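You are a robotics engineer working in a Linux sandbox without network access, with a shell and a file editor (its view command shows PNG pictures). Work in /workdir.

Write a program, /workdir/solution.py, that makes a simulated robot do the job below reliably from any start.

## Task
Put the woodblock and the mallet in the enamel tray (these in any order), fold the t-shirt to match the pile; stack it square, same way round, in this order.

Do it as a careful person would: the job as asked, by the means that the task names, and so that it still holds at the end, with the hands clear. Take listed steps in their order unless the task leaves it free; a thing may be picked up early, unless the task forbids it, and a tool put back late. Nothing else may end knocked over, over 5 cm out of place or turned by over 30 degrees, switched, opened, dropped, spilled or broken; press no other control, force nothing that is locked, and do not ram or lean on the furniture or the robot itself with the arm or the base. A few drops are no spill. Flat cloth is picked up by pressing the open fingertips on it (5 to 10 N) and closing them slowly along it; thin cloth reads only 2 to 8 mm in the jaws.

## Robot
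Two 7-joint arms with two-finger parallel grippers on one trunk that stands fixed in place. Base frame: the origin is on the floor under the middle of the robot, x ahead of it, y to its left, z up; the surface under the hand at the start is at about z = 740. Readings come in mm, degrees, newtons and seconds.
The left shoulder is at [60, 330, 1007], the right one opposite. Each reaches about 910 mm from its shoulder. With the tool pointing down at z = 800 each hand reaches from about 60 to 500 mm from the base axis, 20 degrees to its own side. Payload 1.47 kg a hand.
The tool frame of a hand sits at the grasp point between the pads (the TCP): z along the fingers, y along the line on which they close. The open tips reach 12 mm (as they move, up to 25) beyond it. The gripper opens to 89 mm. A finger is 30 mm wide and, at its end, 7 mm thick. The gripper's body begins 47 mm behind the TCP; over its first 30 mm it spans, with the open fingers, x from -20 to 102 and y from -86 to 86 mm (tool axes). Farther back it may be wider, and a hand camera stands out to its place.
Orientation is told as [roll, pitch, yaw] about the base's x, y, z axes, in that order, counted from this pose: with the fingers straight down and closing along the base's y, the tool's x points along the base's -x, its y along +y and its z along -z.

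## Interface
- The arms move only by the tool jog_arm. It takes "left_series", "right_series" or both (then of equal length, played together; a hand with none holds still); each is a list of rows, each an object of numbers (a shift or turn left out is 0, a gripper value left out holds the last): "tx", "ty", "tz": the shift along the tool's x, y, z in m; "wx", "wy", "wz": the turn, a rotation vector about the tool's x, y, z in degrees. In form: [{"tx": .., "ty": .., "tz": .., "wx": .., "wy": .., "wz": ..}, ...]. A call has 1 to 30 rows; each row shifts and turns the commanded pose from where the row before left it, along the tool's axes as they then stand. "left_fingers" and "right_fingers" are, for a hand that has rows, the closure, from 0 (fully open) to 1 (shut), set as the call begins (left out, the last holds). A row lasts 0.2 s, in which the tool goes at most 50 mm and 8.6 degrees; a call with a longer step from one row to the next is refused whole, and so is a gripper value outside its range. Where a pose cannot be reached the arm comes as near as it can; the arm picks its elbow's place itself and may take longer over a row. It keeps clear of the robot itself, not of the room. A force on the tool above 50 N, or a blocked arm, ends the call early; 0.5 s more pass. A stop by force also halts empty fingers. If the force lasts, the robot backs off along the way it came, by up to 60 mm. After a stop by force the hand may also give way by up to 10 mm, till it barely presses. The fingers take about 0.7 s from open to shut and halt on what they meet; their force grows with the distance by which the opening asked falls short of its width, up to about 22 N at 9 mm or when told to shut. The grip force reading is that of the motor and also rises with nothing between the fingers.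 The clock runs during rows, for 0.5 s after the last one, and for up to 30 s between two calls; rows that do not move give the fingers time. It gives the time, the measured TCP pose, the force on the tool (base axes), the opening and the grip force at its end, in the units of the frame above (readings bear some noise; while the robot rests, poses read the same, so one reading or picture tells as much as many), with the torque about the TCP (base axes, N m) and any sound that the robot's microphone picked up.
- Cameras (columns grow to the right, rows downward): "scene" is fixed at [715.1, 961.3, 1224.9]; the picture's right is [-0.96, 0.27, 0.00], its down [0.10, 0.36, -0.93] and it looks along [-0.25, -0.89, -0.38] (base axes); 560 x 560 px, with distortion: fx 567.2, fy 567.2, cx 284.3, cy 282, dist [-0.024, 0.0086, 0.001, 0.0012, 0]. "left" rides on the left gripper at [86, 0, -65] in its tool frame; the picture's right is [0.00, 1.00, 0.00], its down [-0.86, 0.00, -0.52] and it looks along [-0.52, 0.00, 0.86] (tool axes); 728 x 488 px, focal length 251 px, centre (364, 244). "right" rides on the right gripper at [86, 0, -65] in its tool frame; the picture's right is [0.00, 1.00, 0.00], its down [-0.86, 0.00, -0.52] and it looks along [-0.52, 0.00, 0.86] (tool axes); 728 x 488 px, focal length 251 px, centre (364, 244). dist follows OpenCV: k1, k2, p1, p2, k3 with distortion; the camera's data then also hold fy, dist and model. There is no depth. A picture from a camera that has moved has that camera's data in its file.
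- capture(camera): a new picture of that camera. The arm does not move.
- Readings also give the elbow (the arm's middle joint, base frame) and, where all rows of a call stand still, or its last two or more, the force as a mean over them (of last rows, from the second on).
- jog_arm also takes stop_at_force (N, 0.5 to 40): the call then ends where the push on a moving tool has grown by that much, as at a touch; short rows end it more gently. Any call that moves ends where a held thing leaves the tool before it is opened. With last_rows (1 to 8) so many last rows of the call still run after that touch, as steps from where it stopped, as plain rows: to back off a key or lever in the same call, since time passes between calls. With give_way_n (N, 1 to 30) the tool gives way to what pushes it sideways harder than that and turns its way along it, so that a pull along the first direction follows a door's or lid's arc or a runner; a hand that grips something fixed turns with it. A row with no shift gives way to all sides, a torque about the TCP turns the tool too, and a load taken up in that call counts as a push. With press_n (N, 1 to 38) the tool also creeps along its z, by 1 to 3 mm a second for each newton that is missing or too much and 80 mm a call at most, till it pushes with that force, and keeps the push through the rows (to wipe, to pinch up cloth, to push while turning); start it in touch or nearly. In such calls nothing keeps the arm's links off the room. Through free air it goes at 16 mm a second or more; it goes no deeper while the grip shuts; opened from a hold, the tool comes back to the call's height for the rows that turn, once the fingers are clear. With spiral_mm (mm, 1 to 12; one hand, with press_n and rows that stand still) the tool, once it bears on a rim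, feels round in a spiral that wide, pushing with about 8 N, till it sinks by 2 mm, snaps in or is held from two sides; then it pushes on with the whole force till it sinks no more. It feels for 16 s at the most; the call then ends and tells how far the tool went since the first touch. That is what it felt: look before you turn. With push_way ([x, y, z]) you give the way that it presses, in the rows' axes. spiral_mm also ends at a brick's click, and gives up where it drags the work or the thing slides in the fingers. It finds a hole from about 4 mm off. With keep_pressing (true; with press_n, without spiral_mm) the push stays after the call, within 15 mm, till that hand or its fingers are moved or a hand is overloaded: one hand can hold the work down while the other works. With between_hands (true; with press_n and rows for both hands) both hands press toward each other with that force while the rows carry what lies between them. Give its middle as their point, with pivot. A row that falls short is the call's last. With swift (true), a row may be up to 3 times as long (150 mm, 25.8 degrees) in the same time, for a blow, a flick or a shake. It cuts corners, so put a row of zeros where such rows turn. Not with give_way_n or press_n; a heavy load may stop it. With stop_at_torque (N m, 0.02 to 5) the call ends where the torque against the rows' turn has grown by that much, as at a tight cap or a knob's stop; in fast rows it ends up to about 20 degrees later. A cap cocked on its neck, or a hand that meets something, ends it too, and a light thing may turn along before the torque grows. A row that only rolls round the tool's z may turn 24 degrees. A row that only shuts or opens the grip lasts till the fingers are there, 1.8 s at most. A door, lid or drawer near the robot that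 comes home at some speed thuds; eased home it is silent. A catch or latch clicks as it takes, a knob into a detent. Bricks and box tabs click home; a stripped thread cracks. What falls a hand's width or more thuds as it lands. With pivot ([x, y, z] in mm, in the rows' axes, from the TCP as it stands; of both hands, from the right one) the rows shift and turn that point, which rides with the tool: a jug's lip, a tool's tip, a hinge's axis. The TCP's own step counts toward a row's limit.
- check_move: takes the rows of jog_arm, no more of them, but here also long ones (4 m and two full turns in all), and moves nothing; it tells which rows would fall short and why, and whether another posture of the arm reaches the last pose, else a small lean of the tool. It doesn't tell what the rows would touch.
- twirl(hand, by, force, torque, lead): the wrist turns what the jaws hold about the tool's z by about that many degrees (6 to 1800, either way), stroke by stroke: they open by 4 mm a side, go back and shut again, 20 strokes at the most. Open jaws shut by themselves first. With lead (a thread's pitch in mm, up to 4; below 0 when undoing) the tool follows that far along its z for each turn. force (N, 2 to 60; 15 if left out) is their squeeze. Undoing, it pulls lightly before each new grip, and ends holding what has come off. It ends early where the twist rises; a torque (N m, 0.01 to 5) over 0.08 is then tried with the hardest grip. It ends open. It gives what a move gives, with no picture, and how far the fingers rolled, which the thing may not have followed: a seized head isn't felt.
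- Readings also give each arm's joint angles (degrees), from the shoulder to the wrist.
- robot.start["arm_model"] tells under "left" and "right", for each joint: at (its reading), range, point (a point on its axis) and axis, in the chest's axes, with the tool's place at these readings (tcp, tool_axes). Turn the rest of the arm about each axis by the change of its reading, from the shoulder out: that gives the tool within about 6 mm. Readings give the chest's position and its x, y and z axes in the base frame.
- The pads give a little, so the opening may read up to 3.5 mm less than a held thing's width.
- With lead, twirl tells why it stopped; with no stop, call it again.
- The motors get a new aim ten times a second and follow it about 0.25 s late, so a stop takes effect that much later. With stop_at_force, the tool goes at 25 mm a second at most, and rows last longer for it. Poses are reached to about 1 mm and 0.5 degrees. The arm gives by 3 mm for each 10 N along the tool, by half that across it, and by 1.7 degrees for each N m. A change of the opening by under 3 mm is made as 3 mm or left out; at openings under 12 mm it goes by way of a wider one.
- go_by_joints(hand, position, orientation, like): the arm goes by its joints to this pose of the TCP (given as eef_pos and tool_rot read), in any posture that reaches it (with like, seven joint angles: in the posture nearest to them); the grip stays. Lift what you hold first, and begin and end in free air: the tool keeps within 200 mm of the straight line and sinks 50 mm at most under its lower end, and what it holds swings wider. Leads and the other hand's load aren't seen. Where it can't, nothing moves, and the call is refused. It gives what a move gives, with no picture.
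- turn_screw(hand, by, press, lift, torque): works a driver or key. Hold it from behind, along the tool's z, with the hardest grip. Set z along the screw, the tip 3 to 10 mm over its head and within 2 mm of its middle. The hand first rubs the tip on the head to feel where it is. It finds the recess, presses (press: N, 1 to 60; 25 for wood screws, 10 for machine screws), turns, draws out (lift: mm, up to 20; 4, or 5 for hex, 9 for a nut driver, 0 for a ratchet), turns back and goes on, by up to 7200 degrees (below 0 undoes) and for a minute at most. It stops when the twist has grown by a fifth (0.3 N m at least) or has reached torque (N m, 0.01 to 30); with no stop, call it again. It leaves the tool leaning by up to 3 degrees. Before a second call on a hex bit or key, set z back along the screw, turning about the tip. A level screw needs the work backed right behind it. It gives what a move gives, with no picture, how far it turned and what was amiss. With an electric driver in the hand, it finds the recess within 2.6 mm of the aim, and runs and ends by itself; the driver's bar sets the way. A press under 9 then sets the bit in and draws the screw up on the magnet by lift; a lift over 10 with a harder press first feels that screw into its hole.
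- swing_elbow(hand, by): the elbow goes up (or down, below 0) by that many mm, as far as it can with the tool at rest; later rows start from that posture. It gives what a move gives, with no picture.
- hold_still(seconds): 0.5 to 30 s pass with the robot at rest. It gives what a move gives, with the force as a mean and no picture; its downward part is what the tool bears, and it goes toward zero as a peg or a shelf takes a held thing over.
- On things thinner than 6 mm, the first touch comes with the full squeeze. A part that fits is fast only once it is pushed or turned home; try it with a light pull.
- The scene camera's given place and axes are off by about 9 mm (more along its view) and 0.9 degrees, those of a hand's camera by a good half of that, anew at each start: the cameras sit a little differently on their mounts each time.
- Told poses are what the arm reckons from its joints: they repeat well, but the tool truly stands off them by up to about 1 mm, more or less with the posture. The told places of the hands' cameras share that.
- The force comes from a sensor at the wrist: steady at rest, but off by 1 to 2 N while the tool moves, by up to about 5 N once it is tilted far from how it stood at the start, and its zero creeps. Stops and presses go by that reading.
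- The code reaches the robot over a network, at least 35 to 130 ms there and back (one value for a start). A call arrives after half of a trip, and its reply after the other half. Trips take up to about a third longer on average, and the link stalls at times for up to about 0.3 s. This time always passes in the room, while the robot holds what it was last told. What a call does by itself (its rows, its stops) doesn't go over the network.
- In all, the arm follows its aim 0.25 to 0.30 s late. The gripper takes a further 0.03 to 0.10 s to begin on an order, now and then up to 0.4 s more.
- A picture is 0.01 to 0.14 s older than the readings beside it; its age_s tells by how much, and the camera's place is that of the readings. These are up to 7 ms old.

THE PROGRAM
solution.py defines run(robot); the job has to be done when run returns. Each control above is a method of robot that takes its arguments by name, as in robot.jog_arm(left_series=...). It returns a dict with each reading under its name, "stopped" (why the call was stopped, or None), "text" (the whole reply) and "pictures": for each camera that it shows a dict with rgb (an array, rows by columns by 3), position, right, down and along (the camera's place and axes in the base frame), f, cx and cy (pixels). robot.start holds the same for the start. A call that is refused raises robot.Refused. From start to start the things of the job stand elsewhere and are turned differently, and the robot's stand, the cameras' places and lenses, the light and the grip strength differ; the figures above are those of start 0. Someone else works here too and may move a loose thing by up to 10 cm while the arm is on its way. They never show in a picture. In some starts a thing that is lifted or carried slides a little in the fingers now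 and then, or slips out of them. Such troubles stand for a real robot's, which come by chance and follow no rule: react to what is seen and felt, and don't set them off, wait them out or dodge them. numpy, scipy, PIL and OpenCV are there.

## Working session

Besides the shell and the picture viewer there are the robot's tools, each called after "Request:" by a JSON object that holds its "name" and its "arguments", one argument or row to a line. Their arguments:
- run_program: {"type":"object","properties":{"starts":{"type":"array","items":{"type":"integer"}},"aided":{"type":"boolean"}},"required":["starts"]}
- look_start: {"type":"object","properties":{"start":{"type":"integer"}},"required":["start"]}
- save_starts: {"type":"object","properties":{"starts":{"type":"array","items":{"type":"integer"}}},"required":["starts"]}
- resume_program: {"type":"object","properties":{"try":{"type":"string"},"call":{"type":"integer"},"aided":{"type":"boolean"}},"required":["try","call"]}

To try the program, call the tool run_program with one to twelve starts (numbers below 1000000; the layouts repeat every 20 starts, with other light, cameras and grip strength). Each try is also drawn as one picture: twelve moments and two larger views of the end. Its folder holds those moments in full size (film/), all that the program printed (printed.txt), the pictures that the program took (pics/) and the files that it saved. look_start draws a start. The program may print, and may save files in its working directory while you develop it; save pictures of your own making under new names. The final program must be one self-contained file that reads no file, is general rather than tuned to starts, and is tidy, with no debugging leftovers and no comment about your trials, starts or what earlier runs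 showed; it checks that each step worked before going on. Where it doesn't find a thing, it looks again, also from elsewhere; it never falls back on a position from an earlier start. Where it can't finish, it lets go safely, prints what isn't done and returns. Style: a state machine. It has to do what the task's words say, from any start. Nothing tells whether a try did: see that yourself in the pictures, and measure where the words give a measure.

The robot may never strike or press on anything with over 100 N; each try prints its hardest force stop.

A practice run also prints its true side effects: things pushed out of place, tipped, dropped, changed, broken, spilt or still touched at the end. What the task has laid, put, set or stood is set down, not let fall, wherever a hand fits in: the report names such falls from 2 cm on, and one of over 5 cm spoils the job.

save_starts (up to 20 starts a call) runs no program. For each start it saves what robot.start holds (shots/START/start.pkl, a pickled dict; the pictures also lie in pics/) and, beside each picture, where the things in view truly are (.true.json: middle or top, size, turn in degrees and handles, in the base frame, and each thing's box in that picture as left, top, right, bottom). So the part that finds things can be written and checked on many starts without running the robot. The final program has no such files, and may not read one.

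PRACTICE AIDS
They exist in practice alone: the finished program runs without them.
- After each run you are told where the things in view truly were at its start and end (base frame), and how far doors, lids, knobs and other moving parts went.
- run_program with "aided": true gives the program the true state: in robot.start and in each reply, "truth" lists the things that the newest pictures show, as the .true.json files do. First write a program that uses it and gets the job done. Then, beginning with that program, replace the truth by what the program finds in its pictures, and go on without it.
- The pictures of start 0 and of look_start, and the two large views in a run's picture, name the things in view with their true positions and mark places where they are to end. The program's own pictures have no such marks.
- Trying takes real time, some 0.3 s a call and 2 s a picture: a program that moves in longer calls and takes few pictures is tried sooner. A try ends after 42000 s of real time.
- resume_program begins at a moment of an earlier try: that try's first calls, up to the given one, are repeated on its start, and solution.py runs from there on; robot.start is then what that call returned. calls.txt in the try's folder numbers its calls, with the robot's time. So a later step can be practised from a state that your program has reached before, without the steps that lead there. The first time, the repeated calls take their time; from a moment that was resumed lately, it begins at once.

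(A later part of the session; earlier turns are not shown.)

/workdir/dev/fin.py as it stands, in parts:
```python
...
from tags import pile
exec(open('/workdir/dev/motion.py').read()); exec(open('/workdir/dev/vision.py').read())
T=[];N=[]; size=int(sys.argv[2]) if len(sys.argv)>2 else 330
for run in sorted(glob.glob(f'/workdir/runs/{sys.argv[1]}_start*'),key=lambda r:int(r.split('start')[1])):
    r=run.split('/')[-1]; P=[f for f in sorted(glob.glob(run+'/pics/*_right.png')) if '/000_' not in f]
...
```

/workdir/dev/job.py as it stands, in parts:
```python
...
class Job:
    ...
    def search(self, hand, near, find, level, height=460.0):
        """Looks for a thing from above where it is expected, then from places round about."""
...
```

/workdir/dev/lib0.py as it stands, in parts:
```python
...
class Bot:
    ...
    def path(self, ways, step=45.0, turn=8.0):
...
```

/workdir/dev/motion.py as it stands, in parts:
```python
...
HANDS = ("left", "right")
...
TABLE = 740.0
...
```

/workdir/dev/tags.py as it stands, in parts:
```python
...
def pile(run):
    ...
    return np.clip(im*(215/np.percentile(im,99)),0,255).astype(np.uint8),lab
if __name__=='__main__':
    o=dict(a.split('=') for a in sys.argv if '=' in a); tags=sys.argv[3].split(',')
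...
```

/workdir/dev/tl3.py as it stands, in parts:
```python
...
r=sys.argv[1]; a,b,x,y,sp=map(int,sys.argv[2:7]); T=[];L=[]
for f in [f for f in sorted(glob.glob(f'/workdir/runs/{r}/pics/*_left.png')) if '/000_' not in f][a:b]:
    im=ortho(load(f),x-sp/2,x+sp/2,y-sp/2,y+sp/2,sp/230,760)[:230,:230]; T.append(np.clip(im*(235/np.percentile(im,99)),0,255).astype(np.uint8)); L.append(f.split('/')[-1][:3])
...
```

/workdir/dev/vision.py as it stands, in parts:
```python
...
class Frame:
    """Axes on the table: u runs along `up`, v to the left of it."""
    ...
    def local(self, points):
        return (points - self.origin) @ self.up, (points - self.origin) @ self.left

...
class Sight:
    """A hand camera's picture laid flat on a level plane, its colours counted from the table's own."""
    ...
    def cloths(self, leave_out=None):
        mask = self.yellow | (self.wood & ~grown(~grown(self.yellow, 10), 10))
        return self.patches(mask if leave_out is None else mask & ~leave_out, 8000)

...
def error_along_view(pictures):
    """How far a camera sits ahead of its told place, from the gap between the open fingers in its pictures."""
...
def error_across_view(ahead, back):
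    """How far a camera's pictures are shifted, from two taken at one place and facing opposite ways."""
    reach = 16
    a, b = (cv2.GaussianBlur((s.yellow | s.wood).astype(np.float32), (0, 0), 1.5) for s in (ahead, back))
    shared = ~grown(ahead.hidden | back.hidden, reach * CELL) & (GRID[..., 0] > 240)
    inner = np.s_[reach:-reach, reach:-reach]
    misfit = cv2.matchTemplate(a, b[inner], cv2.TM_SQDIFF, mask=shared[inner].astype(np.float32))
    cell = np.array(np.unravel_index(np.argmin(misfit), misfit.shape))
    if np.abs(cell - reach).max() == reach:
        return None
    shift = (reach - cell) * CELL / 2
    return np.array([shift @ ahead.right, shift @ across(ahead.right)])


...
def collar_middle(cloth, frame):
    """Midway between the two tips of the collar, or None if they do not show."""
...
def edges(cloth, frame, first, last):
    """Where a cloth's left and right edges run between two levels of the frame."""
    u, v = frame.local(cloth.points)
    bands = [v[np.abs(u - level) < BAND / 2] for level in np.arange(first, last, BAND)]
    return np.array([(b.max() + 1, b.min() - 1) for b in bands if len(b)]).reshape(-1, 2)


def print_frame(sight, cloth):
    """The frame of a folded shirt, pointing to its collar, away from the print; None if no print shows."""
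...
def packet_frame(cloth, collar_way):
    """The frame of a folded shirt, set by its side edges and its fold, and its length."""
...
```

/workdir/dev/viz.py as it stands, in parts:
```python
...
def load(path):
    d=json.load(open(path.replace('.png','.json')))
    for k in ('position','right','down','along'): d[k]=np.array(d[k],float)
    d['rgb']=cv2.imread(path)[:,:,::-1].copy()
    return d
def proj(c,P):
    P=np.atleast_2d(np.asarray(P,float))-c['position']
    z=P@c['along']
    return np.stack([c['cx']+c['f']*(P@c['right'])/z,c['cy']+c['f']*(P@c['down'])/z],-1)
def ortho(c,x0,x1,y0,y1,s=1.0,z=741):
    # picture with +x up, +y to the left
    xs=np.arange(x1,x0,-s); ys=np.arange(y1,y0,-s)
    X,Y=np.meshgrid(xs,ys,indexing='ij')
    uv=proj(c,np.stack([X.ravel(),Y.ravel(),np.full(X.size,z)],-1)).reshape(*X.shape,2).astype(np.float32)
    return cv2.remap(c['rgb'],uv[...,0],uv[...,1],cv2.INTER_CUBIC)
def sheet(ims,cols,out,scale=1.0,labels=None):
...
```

View /tmp/seq.png

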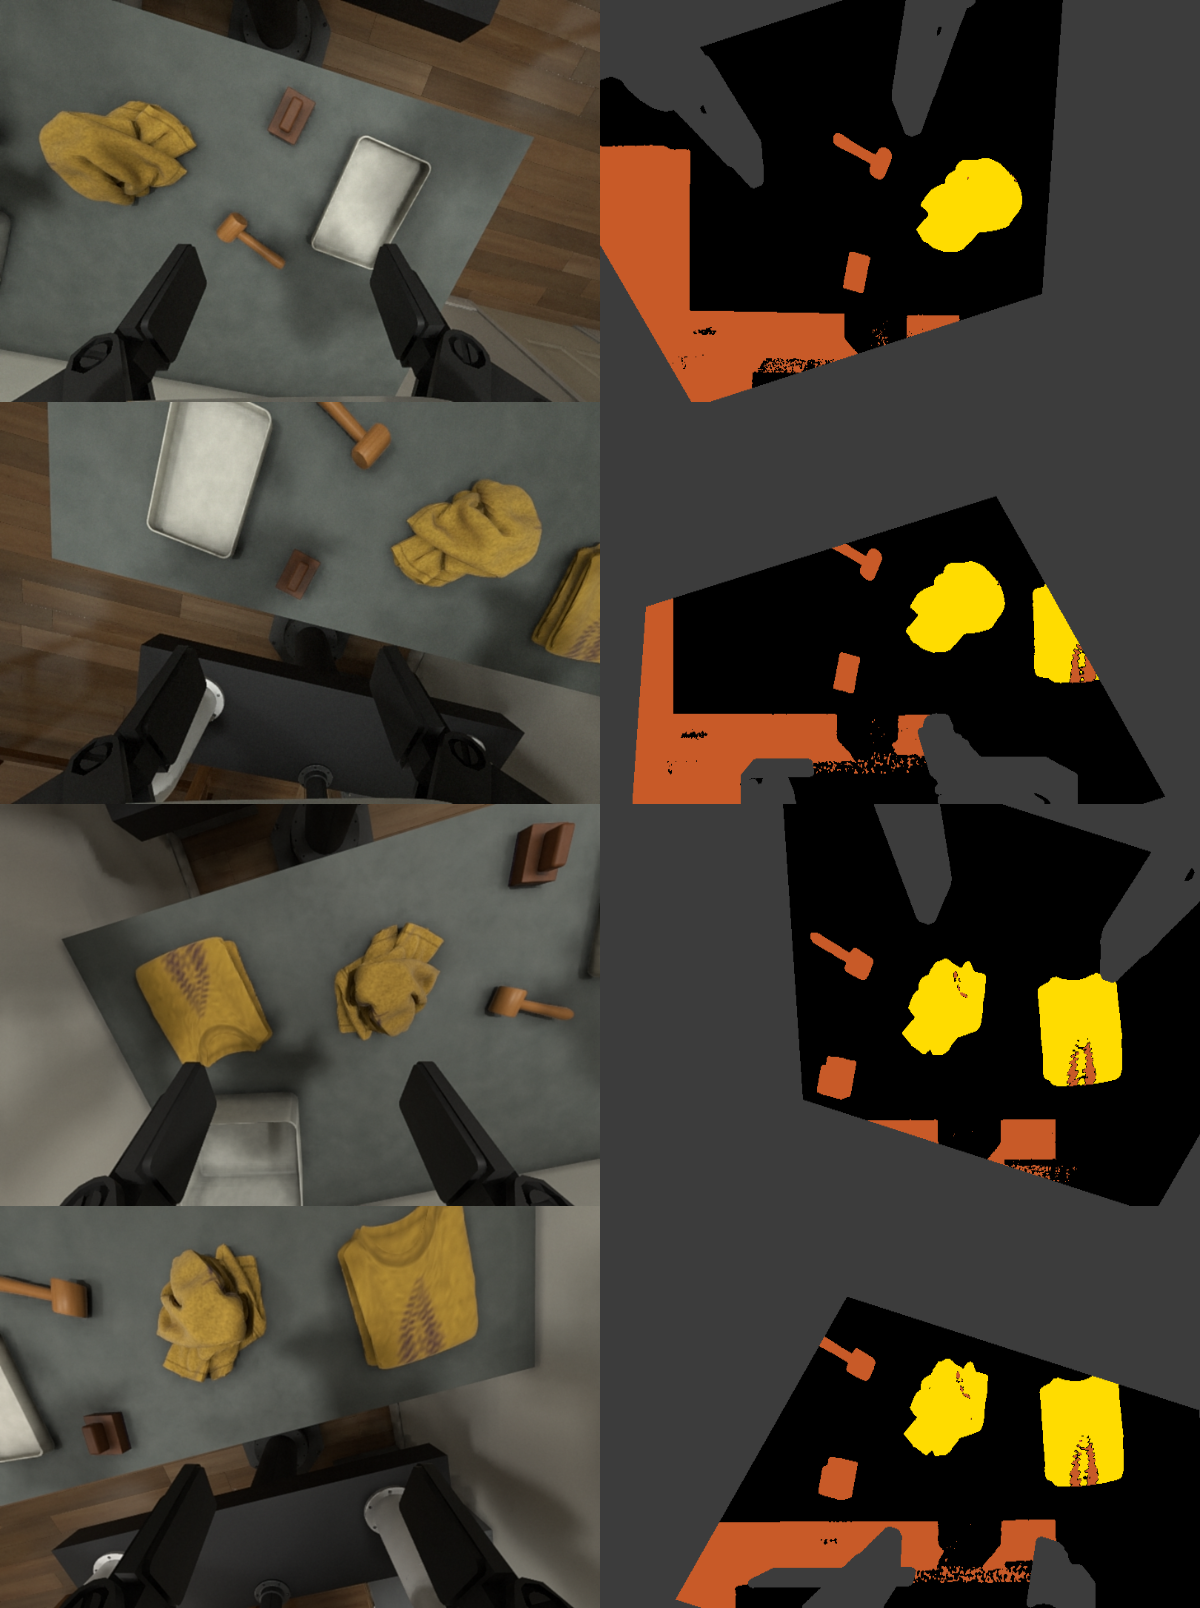

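```bash
cd /workdir; cat dev/viz.py; python3 - <<'E'
import sys; sys.path.insert(0,'/workdir/dev')
from viz import *
T=[];L=[]
for n,(x,y,sp) in (('139',(480,100,520)),('150',(480,100,520)),('162',(480,100,520)),('175',(480,100,520)),('187',(480,100,520)),('201',(420,100,380)),('210',(450,100,380))):
    im=ortho(load(f'/workdir/runs/017_start152/pics/{n}_left.png'),x-sp/2,x+sp/2,y-sp/2,y+sp/2,sp/400,750)[:400,:400]; T.append(np.clip(im*(225/np.percentile(im,99)),0,255).astype(np.uint8)); L.append(n)
sheet(T,4,'/tmp/seq.png',labels=L)
E
```

```text
import json, numpy as np, cv2
def load(path):
    d=json.load(open(path.replace('.png','.json')))
    for k in ('position','right','down','along'): d[k]=np.array(d[k],float)
    d['rgb']=cv2.imread(path)[:,:,::-1].copy()
    return d
def proj(c,P):
    P=np.atleast_2d(np.asarray(P,float))-c['position']
    z=P@c['along']
    return np.stack([c['cx']+c['f']*(P@c['right'])/z,c['cy']+c['f']*(P@c['down'])/z],-1)
def ortho(c,x0,x1,y0,y1,s=1.0,z=741):
    # picture with +x up, +y to the left
    xs=np.arange(x1,x0,-s); ys=np.arange(y1,y0,-s)
    X,Y=np.meshgrid(xs,ys,indexing='ij')
    uv=proj(c,np.stack([X.ravel(),Y.ravel(),np.full(X.size,z)],-1)).reshape(*X.shape,2).astype(np.float32)
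    return cv2.remap(c['rgb'],uv[...,0],uv[...,1],cv2.INTER_CUBIC)
def sheet(ims,cols,out,scale=1.0,labels=None):
    ims=[cv2.resize(i,None,fx=scale,fy=scale,interpolation=cv2.INTER_AREA) if scale!=1 else i.copy() for i in ims]
    h=max(i.shape[0] for i in ims); w=max(i.shape[1] for i in ims)
    rows=(len(ims)+cols-1)//cols
    M=np.zeros((h*rows,w*cols,3),np.uint8)
    for k,i in enumerate(ims):
        i=np.ascontiguousarray(i)
        if labels: cv2.putText(i,str(labels[k]),(3,14),0,0.45,(0,255,255),1)
        M[(k//cols)*h:(k//cols)*h+i.shape[0],(k%cols)*w:(k%cols)*w+i.shape[1]]=i
    cv2.imwrite(out,M[:,:,::-1])
```

View /tmp/seq.png

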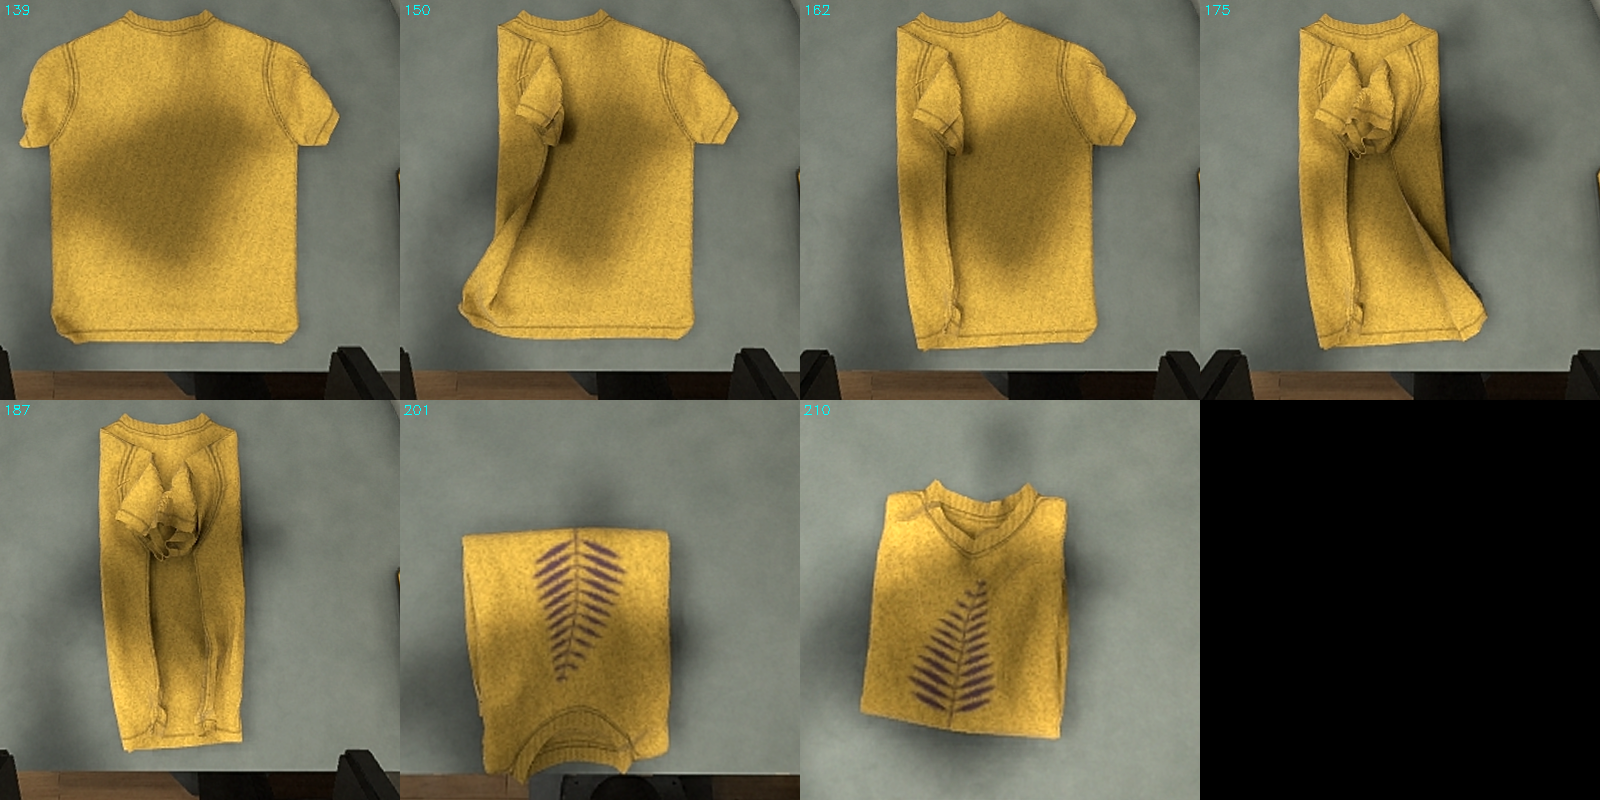

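```bash
cd /workdir; for d in runs/008_* runs/009_* runs/010_* runs/011_* runs/013_*; do python3 - "$d" <<'E'
import sys,re
d=sys.argv[1]
try: L=open(d+'/dev.log').read().split('\n')
except: sys.exit()
idx=[i for i,l in enumerate(L) if l.startswith('   stack') or l.startswith('== stack') or l.startswith('== transfer')]
if not idx: sys.exit()
seg=L[idx[0]:]
hh=[re.search(r'hem_half (\S+)',l).group(1) for l in L if 'hem_half' in l]
info=[l.strip() for l in seg if l.startswith('   stack')]
w=[(l[14:22].strip(),*re.findall(r' w([\d.]+)',l)) for l in seg if re.match(r'\[.*\] (pinch|carry)',l)]
f=[re.findall(r'F\[-?\d+,-?\d+,(-?\d+)\]',l) for l in seg if re.match(r'\[.*\] (down|pinch)',l)]
print(d[5:],hh[-1:] ,info[-1][6:] if info else '',' '.join(f'{a[0]}:{b}/{c}' for a,b,c in w),' '.join('/'.join(x) for x in f))
E
done
```

```text
008_start20 [] edges 107 -109 p:5.6/5.6 4/3 5/10
008_start21 [] edges 109 -107 p:4.1/5.6 3/2 4/4 7/12
008_start23 [] edges 102 -97 p:4.5/5.9 2/3 4/6 8/12
008_start24 [] edges 81 -81 p:6.4/8.1 3/3 6/9
008_start25 [] edges 103 -102 p:4.4/6.8 1/2 3/4 8/7
008_start26 [] edges 88 -89 p:5.5/7.9 3/2 5/5 10/10
008_start27 [] edges 106 -106 p:8.5/7.6 5/5 12/12
008_start28 [] edges 95 -100 p:4.8/7.6 2/0 4/3 8/9
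008_start29 [] edges 102 -107 p:5.1/6.8 4/1 4/4 10/11
008_start30 [] edges 93 -87 p:4.0/7.5 0/2 2/4 4/6 7/10
008_start32 [] edges 90 -88 p:6.9/9.2 3/6 10/12
009_start22 ['88'] top 119 level 83 middle 0 half 62 width 56 p:5.1/8.3 3/2 4/3 8/10
009_start33 ['87'] top 115 level 53 middle -1 half 66 width 54 p:6.6/3.9 1/2 5/5 8/7
009_start34 ['90'] top 116 level 54 middle 0 half 67 width 54 p:7.2/8.4 2/2 4/4 11/9
009_start35 ['75'] top 116 level 54 middle 1 half 59 width 72 p:7.5/7.3 2/2 4/4 8/7
009_start36 ['83'] top 113 level 51 middle 1 half 65 width 54 p:6.5/7.5 4/4 11/10
009_start37 ['81'] top 116 level 81 middle 3 half 62 width 56 p:8.1/6.5 3/2 4/4 10/9
009_start38 ['92'] top 116 level 82 middle 6 half 58 width 56 p:4.3/6.1 1/3 4/4 5/6
009_start39 ['94'] top 113 level 51 middle 0 half 68 width 54 p:8.4/8.4 3/2 5/4 13/9
009_start44 ['81'] top 116 level 54 middle -3 half 63 width 72 p:8.3/8.3 2/3 4/4 8/7
009_start46 ['75'] top 114 level 75 middle 0 half 57 width 56 p:4.0/6.4 2/3 4/4 7/9
009_start50 ['91'] top 118 level 88 middle -3 half 58 width 56 p:4.0/4.5 1/3 4/3 8/8
009_start51 ['84'] top 118 level 56 middle 3 half 62 width 54 p:7.6/7.9 3/4 9/8
010_start60 ['87'] top 115 level 47 middle 1 side 86 half 61 width 62 p:9.6/8.3 c:8.3/7.7 c:8.3/7.7 c:8.0/7.7 3/2 4/5 12/12
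010_start61 ['89'] top 119 level 51 middle 1 side 88 half 63 width 62 p:8.5/7.6 c:6.9/6.9 c:6.9/6.9 c:6.9/6.9 2/2 5/5 12/9
010_start63 ['89'] top 116 level 48 middle -0 side 90 half 65 width 62 p:8.4/9.6 c:6.4/8.4 c:6.4/8.4 c:6.4/8.4 2/1 5/5 12/9
010_start64 ['88'] top 111 level 43 middle -0 side 89 half 64 width 62 p:8.0/8.7 c:7.6/8.0 c:7.6/7.6 c:7.6/7.6 2/2 4/5 7/10
010_start65 ['92'] top 117 level 49 middle 1 side 88 half 63 width 62 p:7.2/7.2 c:6.8/6.8 c:6.8/6.8 c:6.4/6.8 2/2 5/5 8/9
010_start66 ['80'] top 114 level 46 middle 3 side 98 half 67 width 74 p:9.1/10.9 c:8.3/9.6 c:8.3/9.1 c:8.3/8.8 3/3 4/4 11/13
010_start67 ['91'] top 114 level 46 middle 2 side 88 half 63 width 62 p:8.8/8.4 c:8.0/8.0 c:7.6/8.0 c:7.6/8.0 2/2 5/5 12/8
010_start68 ['84'] top 118 level 38 middle 0 side 88 half 60 width 68 p:5.5/7.5 p:8.0/8.0 c:7.2/7.5 c:7.2/7.5 c:7.2/7.5 2/0 5/3 8/8 2/0 5/3 9/8
010_start69 ['89'] top 117 level 49 middle 4 side 102 half 71 width 74 p:7.7/8.3 c:7.0/7.7 c:7.0/7.7 c:7.0/7.7 3/2 4/4 9/9
010_start72 ['89'] top 121 level 53 middle 3 side 83 half 58 width 62 p:6.4/10.0 c:5.6/9.2 c:5.6/8.4 c:5.6/8.4 2/2 5/5 11/9
010_start75 ['83'] top 120 level 52 middle 1 side 82 half 57 width 62 p:7.2/8.1 c:6.3/7.2 c:6.3/7.2 c:6.3/7.2 2/2 4/4 8/8
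010_start77 ['98'] top 113 level 45 middle -6 side 101 half 76 width 62 p:8.3/6.8 c:7.3/6.8 c:7.3/6.5 c:7.3/6.5 2/3 5/6 12/8
011_start62 ['85'] top 112 level 44 middle 1 side 87 half 62 width 62 p:10.0/8.1 c:9.6/7.8 c:9.2/7.0 c:9.2/7.0 2/3 5/5 11/9
011_start71 ['90'] top 119 level 51 middle 2 side 86 half 61 width 62 p:8.0/7.7 c:7.0/7.0 c:6.7/6.7 c:6.7/6.7 2/2 5/5 12/8
011_start73 ['92'] top 112 level 44 middle 1 side 88 half 63 width 62 p:9.3/8.1 c:8.1/7.2 c:8.1/7.2 c:8.1/7.2 4/3 12/9
011_start74 ['101'] top 117 level 49 middle 3 side 97 half 72 width 62 p:7.1/9.5 c:6.5/9.2 c:6.5/8.8 c:6.0/8.8 2/2 5/4 10/8
011_start76 ['90'] top 113 level 45 middle 3 side 90 half 65 width 62 p:8.8/9.5 c:7.5/9.2 c:7.5/8.8 c:7.5/8.8 3/4 10/8
011_start78 ['94'] top 119 level 51 middle 0 side 88 half 63 width 62 p:7.7/7.7 c:6.6/7.7 c:6.6/7.3 c:6.6/7.3 3/2 4/4 8/7
011_start79 ['92'] top 123 level 55 middle 4 side 83 half 58 width 62 p:8.1/8.1 c:7.0/7.8 c:7.0/7.8 c:6.7/7.8 3/2 5/4 12/8
011_start86 ['88'] top 117 level 49 middle 2 side 88 half 63 width 62 p:8.0/8.4 c:6.8/8.0 c:6.8/8.0 c:6.8/8.0 3/1 5/5 12/8
011_start89 ['92'] top 121 level 53 middle 2 side 89 half 64 width 62 p:8.0/8.0 c:7.5/7.2 c:7.5/7.2 c:7.2/7.2 3/2 6/5 10/8
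011_start95 ['94'] top 120 level 52 middle -2 side 95 half 70 width 62 p:8.3/8.8 c:7.7/8.3 c:7.2/8.3 c:7.2/8.3 1/2 4/4 9/7
011_start97 ['91'] top 113 level 45 middle 1 side 94 half 69 width 62 p:7.2/8.0 c:6.8/6.8 c:6.5/6.8 c:6.5/6.8 3/1 4/4 12/9
013_start120 ['90'] top 118 level 50 middle 1 side 92 half 67 width 62 p:8.9/8.1 c:7.8/7.0 c:7.8/7.0 c:7.0/7.0 2/2 5/4 10/10
013_start121 ['91'] top 115 level 47 middle 1 side 91 half 66 width 62 p:7.0/7.7 c:6.7/6.7 c:6.7/6.7 c:6.7/6.7 4/2 5/4 10/10
013_start122 ['89'] top 114 level 46 middle 2 side 87 half 62 width 62 p:8.8/12.8 c:7.2/11.2 c:7.2/10.8 c:7.2/10.8 4/2 5/5 9/10
013_start123 ['88'] top 115 level 47 middle 2 side 91 half 66 width 62 p:7.6/7.9 c:6.9/7.3 c:6.9/7.3 c:6.9/7.3 3/3 10/8
013_start124 ['97'] top 117 level 49 middle 1 side 93 half 68 width 62 p:9.2/8.0 c:8.8/7.6 c:8.8/7.6 c:8.4/7.6 1/1 4/3 6/8
013_start125 ['93'] top 120 level 52 middle 3 side 91 half 66 width 62 p:7.6/6.7 c:6.7/6.3 c:6.7/6.3 c:6.7/6.3 1/2 4/4 8/7
013_start126 ['96'] top 118 level 50 middle 3 side 94 half 69 width 62 p:8.9/8.4 c:7.9/7.7 c:7.9/7.7 c:7.9/7.7 3/2 5/4 11/8
013_start127 ['84'] top 116 level 48 middle 3 side 90 half 65 width 62 p:7.6/8.4 c:6.7/8.0 c:6.7/8.0 c:6.7/8.0 3/3 9/9
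013_start128 ['93'] top 118 level 50 middle 2 side 92 half 67 width 62 p:7.2/7.6 c:7.2/6.8 c:7.2/6.8 c:7.2/6.8 2/2 3/4 8/9
013_start129 ['101'] top 122 level 54 middle 2 side 99 half 74 width 62 p:8.2/7.5 c:7.5/6.8 c:7.5/6.8 c:7.5/6.8 2/3 4/4 10/7
013_start130 ['90'] top 115 level 47 middle -1 side 88 half 63 width 62 p:8.4/8.4 c:7.6/7.6 c:7.6/7.6 c:7.6/7.6 2/2 4/5 10/9
013_start131 ['85'] top 114 level 46 middle 1 side 92 half 67 width 63 p:9.9/6.9 c:9.2/6.4 c:9.2/6.4 c:9.2/6.4 4/2 11/7
```

```bash
cd /workdir; cat > dev/replay.py <<'E'
"""replay.py ROUND: strip and packet measures from the saved pictures of final-file runs"""
import sys,glob; sys.path.insert(0,'/workdir/dev')
from viz import *
exec(open('/workdir/dev/motion.py').read()); exec(open('/workdir/dev/vision.py').read())
def calib(run,h):
    ps=[load(f) for f in sorted(glob.glob(run+f'/pics/*_{h}.png')) if '/000_' not in f][:2]
    d=error_along_view(ps) if h=='left' else 0
    s=error_across_view(*(Sight(p,(0,0,d),TABLE) for p in ps))
    return None if s is None else np.r_[s,d]
if __name__=='__main__':
  T=[];N=[]
  for run in sorted(glob.glob(f'/workdir/runs/{sys.argv[1]}_start*'),key=lambda r:int(r.split('start')[1])):
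    e=calib(run,'left')
    if e is None: continue
    fs=[f for f in sorted(glob.glob(run+'/pics/*_left.png')) if '/000_' not in f][-6:]
    out=[];strip=None;pk=[]
    for f in fs:
        S=Sight(load(f),e,TABLE+5); cs=[c for c in S.cloths() if c.whole and c.frame.origin[1]>-170]
        if not cs: continue
        c=max(cs,key=lambda c:c.area)
        if c.length>380: strip=(f,c); pk=[]
        else: pk.append(f)
    if not strip or not pk: continue
    c=strip[1]; F=c.frame
    if collar_middle(c,F) is None: F=Frame(F.origin,-F.up)
    u,v=F.local(c.points); h=u.min()
    E=edges(c,F,h+6,u.max()-30); mid=E[20:].mean()
    S=Sight(load(pk[-1]),e,TABLE+16); p=max([c for c in S.cloths() if c.whole and c.frame.origin[1]>-170],key=lambda c:c.area)
    G,L=packet_frame(p,print_frame(S,p).up); lv=L/2-68; l,r=np.median(edges(p,G,lv-20,lv+10),0)
    s=edges(c,F,h+15,h+70); hh=np.median(s[:,0]-s[:,1])/2; side=(l-r)/2
    print(run[-3:],np.round(e,1),'strip L',*np.round(E[[0,3,6,10,16,30,45,-4],0]-mid).astype(int),'R',*np.round(E[[0,3,6,10,16,30,45,-4],1]-mid).astype(int),f'| hem_half {hh:.0f} L {L:.0f} side {side:.0f} half {max(side-31,min(side-25,hh-18)):.0f} worst inset {2*(side-hh):.0f} turned {len(pk)-1}')
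    o=G.origin; sp=300
    im=ortho(load(pk[-1]),o[0]-sp/2,o[0]+sp/2,o[1]-sp/2,o[1]+sp/2,sp/300,756)[:300,:300]; T.append(np.clip(im*(225/np.percentile(im,99)),0,255).astype(np.uint8)); N.append(run[-3:])
  sheet(T,4,'/tmp/seq.png',labels=N)
E
python3 dev/replay.py 014; python3 dev/replay.py 017
```

```text
132 [-6.4 -4.5  0. ] strip L 73 77 79 83 85 93 91 91 R -89 -87 -85 -87 -91 -93 -93 -93 | hem_half 82 L 236 side 90 half 64 worst inset 16 turned 1
133 [3.7 2.1 0.7] strip L 21 89 92 96 99 103 97 85 R -97 -98 -98 -98 -97 -93 -95 -97 | hem_half 95 L 241 side 90 half 65 worst inset -9 turned 1
134 [-1.8  8.8  3. ] strip L 79 83 85 87 91 97 99 95 R -101 -101 -101 -99 -99 -97 -95 -101 | hem_half 92 L 225 side 98 half 73 worst inset 12 turned 1
135 [-1.2 -0.7 -1.1] strip L 94 95 97 98 99 98 94 92 R -100 -103 -105 -104 -106 -99 -94 -94 | hem_half 101 L 240 side 97 half 72 worst inset -7 turned 0
136 [-0.7  1.2 -8.3] strip L 77 80 82 88 92 97 95 88 R -81 -91 -92 -96 -99 -96 -91 -97 | hem_half 88 L 241 side 91 half 66 worst inset 7 turned 1
137 [-4.6 -1.9  0.7] strip L 58 96 98 98 102 106 96 84 R -100 -100 -100 -100 -102 -98 -96 -100 | hem_half 98 L 234 side 95 half 70 worst inset -7 turned 1
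138 [-0.7  1.2  5.8] strip L 90 96 96 94 94 94 94 94 R -76 -82 -84 -88 -92 -98 -94 -90 | hem_half 90 L 240 side 88 half 63 worst inset -5 turned 0
139 [ 9.4 -3.5 -1.8] strip L -40 87 90 89 94 98 94 85 R -92 -95 -96 -97 -94 -92 -92 -97 | hem_half 93 L 229 side 92 half 67 worst inset -2 turned 1
140 [-3.1  3.9  3. ] strip L 1 94 97 101 101 104 93 83 R -99 -98 -97 -96 -95 -94 -95 -97 | hem_half 97 L 242 side 94 half 69 worst inset -5 turned 1
141 [-2.7 -2.4  7.9] strip L 50 91 93 96 99 100 96 89 R -87 -89 -91 -95 -99 -96 -93 -98 | hem_half 92 L 243 side 91 half 66 worst inset -3 turned 1
143 [-4.8  1.3 -9.6] strip L 82 85 85 86 91 96 94 95 R -92 -89 -89 -90 -91 -95 -98 -93 | hem_half 87 L 234 side 92 half 67 worst inset 10 turned 1
146 [-10.2  -3.5  -8.3] strip L 85 86 90 92 97 103 98 89 R -73 -78 -83 -90 -98 -98 -96 -100 | hem_half 87 L 231 side 95 half 69 worst inset 17 turned 1
150 [-3.  -3.3  0.7] strip L 84 88 90 92 96 98 92 92 R -82 -82 -86 -90 -94 -98 -94 -90 | hem_half 88 L 242 side 90 half 65 worst inset 3 turned 0
151 [-7.5 -1.1 -1.8] strip L 75 79 83 89 93 99 97 87 R -93 -93 -91 -91 -93 -93 -95 -95 | hem_half 87 L 228 side 93 half 68 worst inset 11 turned 1
152 [-2.9  0.8 -1.1] strip L 73 77 80 83 88 93 94 91 R -81 -84 -82 -85 -88 -93 -94 -89 | hem_half 81 L 234 side 88 half 63 worst inset 14 turned 1
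153 [-5.9  8.8 -3. ] strip L 49 78 81 83 85 90 95 93 R -75 -96 -95 -96 -96 -97 -99 -77 | hem_half 88 L 228 side 85 half 60 worst inset -6 turned 1
155 [ -6.8  -2.3 -10.4] strip L 85 87 88 92 94 97 94 95 R -93 -95 -98 -98 -98 -99 -96 -91 | hem_half 93 L 233 side 90 half 65 worst inset -4 turned 0
156 [-3.3  3.   6.3] strip L 37 94 98 98 100 104 95 85 R -103 -103 -100 -100 -100 -96 -95 -103 | hem_half 99 L 227 side 99 half 74 worst inset -1 turned 1
157 [ 1.9 -4.6  4.1] strip L 86 85 87 90 92 95 92 86 R -82 -85 -86 -88 -90 -93 -91 -86 | hem_half 86 L 246 side 84 half 59 worst inset -5 turned 1
158 [-2.1  3.7 -0.5] strip L 82 84 86 88 90 93 96 97 R -86 -92 -94 -96 -96 -95 -94 -95 | hem_half 90 L 230 side 92 half 67 worst inset 4 turned 0
159 [ 1.5  1.7 -5.6] strip L 81 83 83 88 93 98 95 87 R -84 -88 -88 -93 -96 -93 -91 -97 | hem_half 86 L 238 side 88 half 63 worst inset 4 turned 1
160 [-0.4  2.2 -8.3] strip L 74 78 78 83 86 94 96 91 R -86 -86 -85 -85 -90 -94 -94 -93 | hem_half 82 L 237 side 83 half 58 worst inset 1 turned 1
164 [ -1.9   4.6 -13.3] strip L 82 86 90 92 96 92 92 98 R -84 -86 -88 -90 -94 -100 -96 -90 | hem_half 88 L 243 side 90 half 65 worst inset 3 turned 0
```

View /tmp/seq.png

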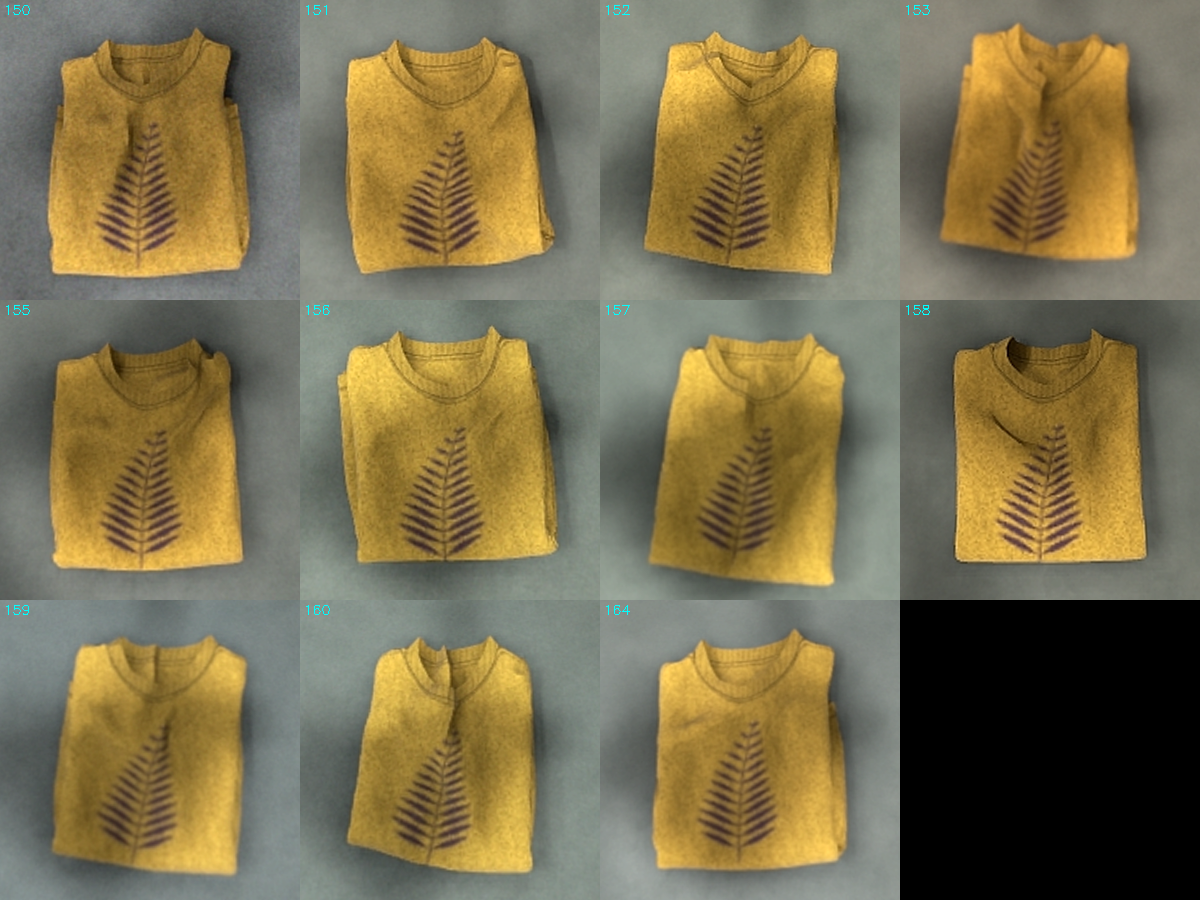

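```bash
cd /workdir; cat > /tmp/cal.py <<'E'
import sys,glob; sys.path.insert(0,'/workdir/dev')
from viz import *
exec(open('/workdir/dev/motion.py').read()); src=open('/workdir/dev/vision.py').read(); exec(src)
old=error_across_view
exec(src.replace('reach = 16','reach = 30')); new=error_across_view
D=[];A=[]
for run in sorted(glob.glob('/workdir/runs/01[1-7]_start*')):
    if '015' in run: continue
    for h in HANDS:
        ps=[load(f) for f in sorted(glob.glob(run+f'/pics/*_{h}.png')) if '/000_' not in f][:2]
        d=error_along_view(ps) if h=='left' else 0
        ss=[Sight(p,(0,0,d),TABLE) for p in ps]
        a,b=old(*ss),new(*ss)
        if a is None or b is None or np.abs(a-b).max()>1.1: print(run[-12:],h,a,b)
        else: D.append(np.abs(a-b).max())
        if b is not None: A.append(b)
print(len(D),np.mean(D),np.std(A,0),np.abs(A).max(0),np.sort(np.linalg.norm(A,axis=1))[-8:])
E
python3 /tmp/cal.py; ls runs/015_start139 runs/015_start139/* | head -30; ls dev/*15* old 2>/dev/null; ls shots | head -3
```

```text
017_start154 left None [-16.40985771   4.44033444]
143 0.14182013432288154 [4.27276459 3.62284185] [16.40985771  9.91746886] [10.19803903 10.63014581 10.81665383 10.81665383 10.81665383 11.18033989
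 14.4222051  17.        ]
runs/015_start139/calls.txt
runs/015_start139/film.png
runs/015_start139/printed.txt
runs/015_start139/solution.py

runs/015_start139:
calls.txt
film
film.png
pics
printed.txt
solution.py

runs/015_start139/film:
00_0s.png
01_6s.png
02_6s.png
03_11s.png
04_18s.png
05_26s.png
06_26s.png
07_32s.png
08_39s.png
09_39s.png
10_39s.png
11_39s.png

runs/015_start139/pics:
026_scene.json
026_scene.png
old:
job005.py
job_008.py
job_009.py
job_010.py
job_011.py
job_013.py
job_014.py
motion005.py
motion_009.py
motion_010.py
motion_013.py
motion_014.py
solution_014.py
solution_017.py
vision_008.py
vision_009.py
vision_010.py
vision_011.py
vision_013.py
vision_014.py
0
1
10
```

```bash
cd /workdir; for d in runs/011_*; do echo -n "${d:5} "; grep "truth" $d/dev.log | tail -5 | sed -E 's/ *truth (\S+) own.* top ([0-9.]+) rect (.*)/\1:\2/' | tr '\n' ' '; grep truth $d/dev.log | tail -1 | sed -E 's/.* rect //'; done; python3 - <<'E'
import json,glob
f=sorted(glob.glob('/workdir/shots/12/pics/*scene*.true.json'))[0]
for t in json.load(open(f)): print(t if 'shirt' in t['name'] else t['name'])
E
```

```text
011_start62 packet:781.0 pat:823.0 pat:815.0 pat:814.0 end:814.0 [[314,-299],[333,-488],[546,-452],[518,-270]]
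011_start70 011_start71 packet:777.0 pat:829.0 pat:821.0 pat:818.0 end:818.0 [[289,-176],[287,-367],[505,-351],[499,-184]]
011_start73 packet:776.0 pat:825.0 pat:818.0 pat:816.0 end:816.0 [[328,-449],[538,-452],[544,-285],[346,-260]]
011_start74 packet:776.0 pat:823.0 pat:817.0 pat:817.0 end:817.0 [[379,-330],[380,-520],[599,-507],[593,-343]]
011_start76 packet:778.0 pat:818.0 pat:817.0 pat:816.0 end:816.0 [[289,-180],[285,-379],[497,-367],[494,-186]]
011_start78 packet:778.0 pat:827.0 pat:820.0 pat:820.0 end:820.0 [[297,-198],[332,-385],[542,-334],[511,-169]]
011_start79 packet:779.0 pat:827.0 pat:820.0 pat:818.0 end:818.0 [[322,-481],[529,-513],[571,-346],[367,-285]]
011_start86 packet:774.0 pat:824.0 pat:817.0 pat:817.0 end:817.0 [[292,-264],[286,-455],[506,-452],[507,-273]]
011_start89 packet:780.0 pat:818.0 pat:818.0 pat:818.0 end:818.0 [[369,-330],[350,-521],[574,-512],[566,-330]]
011_start95 packet:782.0 pat:823.0 pat:819.0 pat:820.0 end:820.0 [[288,-304],[356,-493],[554,-398],[488,-241]]
011_start97 packet:784.0 pat:824.0 pat:823.0 pat:824.0 end:824.0 [[305,-308],[355,-489],[551,-448],[517,-288]]Traceback (most recent call last):
  File "<stdin>", line 3, in <module>
TypeError: string indices must be integers, not 'str'
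```

```bash
cd /workdir; python3 - <<'E'
import sys,glob; sys.path.insert(0,'/workdir/dev')
from viz import *
from tags import pile
T=[];N=[]
for s in (150,151,153,157,158,160):
    run=f'/workdir/runs/017_start{s}'
    c,a=pile(run.split('/')[-1])
    cam=load(run+'/pics/000_scene.png'); im=cv2.imread(sorted(glob.glob(run+'/film/*.png'))[-1])[:,:,::-1]
    d=load(sorted(glob.glob(run+'/pics/*_right.png'))[-1]); p=proj(d,[*c,800])[0].astype(int)
    crop=d['rgb'][max(0,p[1]-105):p[1]+105,p[0]-105:p[0]+105]; crop=cv2.resize(crop,None,fx=2.2,fy=2.2,interpolation=cv2.INTER_CUBIC)
    T.append(np.clip(crop*(225/np.percentile(crop,99)),0,255).astype(np.uint8)); N.append(s)
sheet(T,3,'/tmp/seq.png',labels=N)
E
```

```text
(no output)
```

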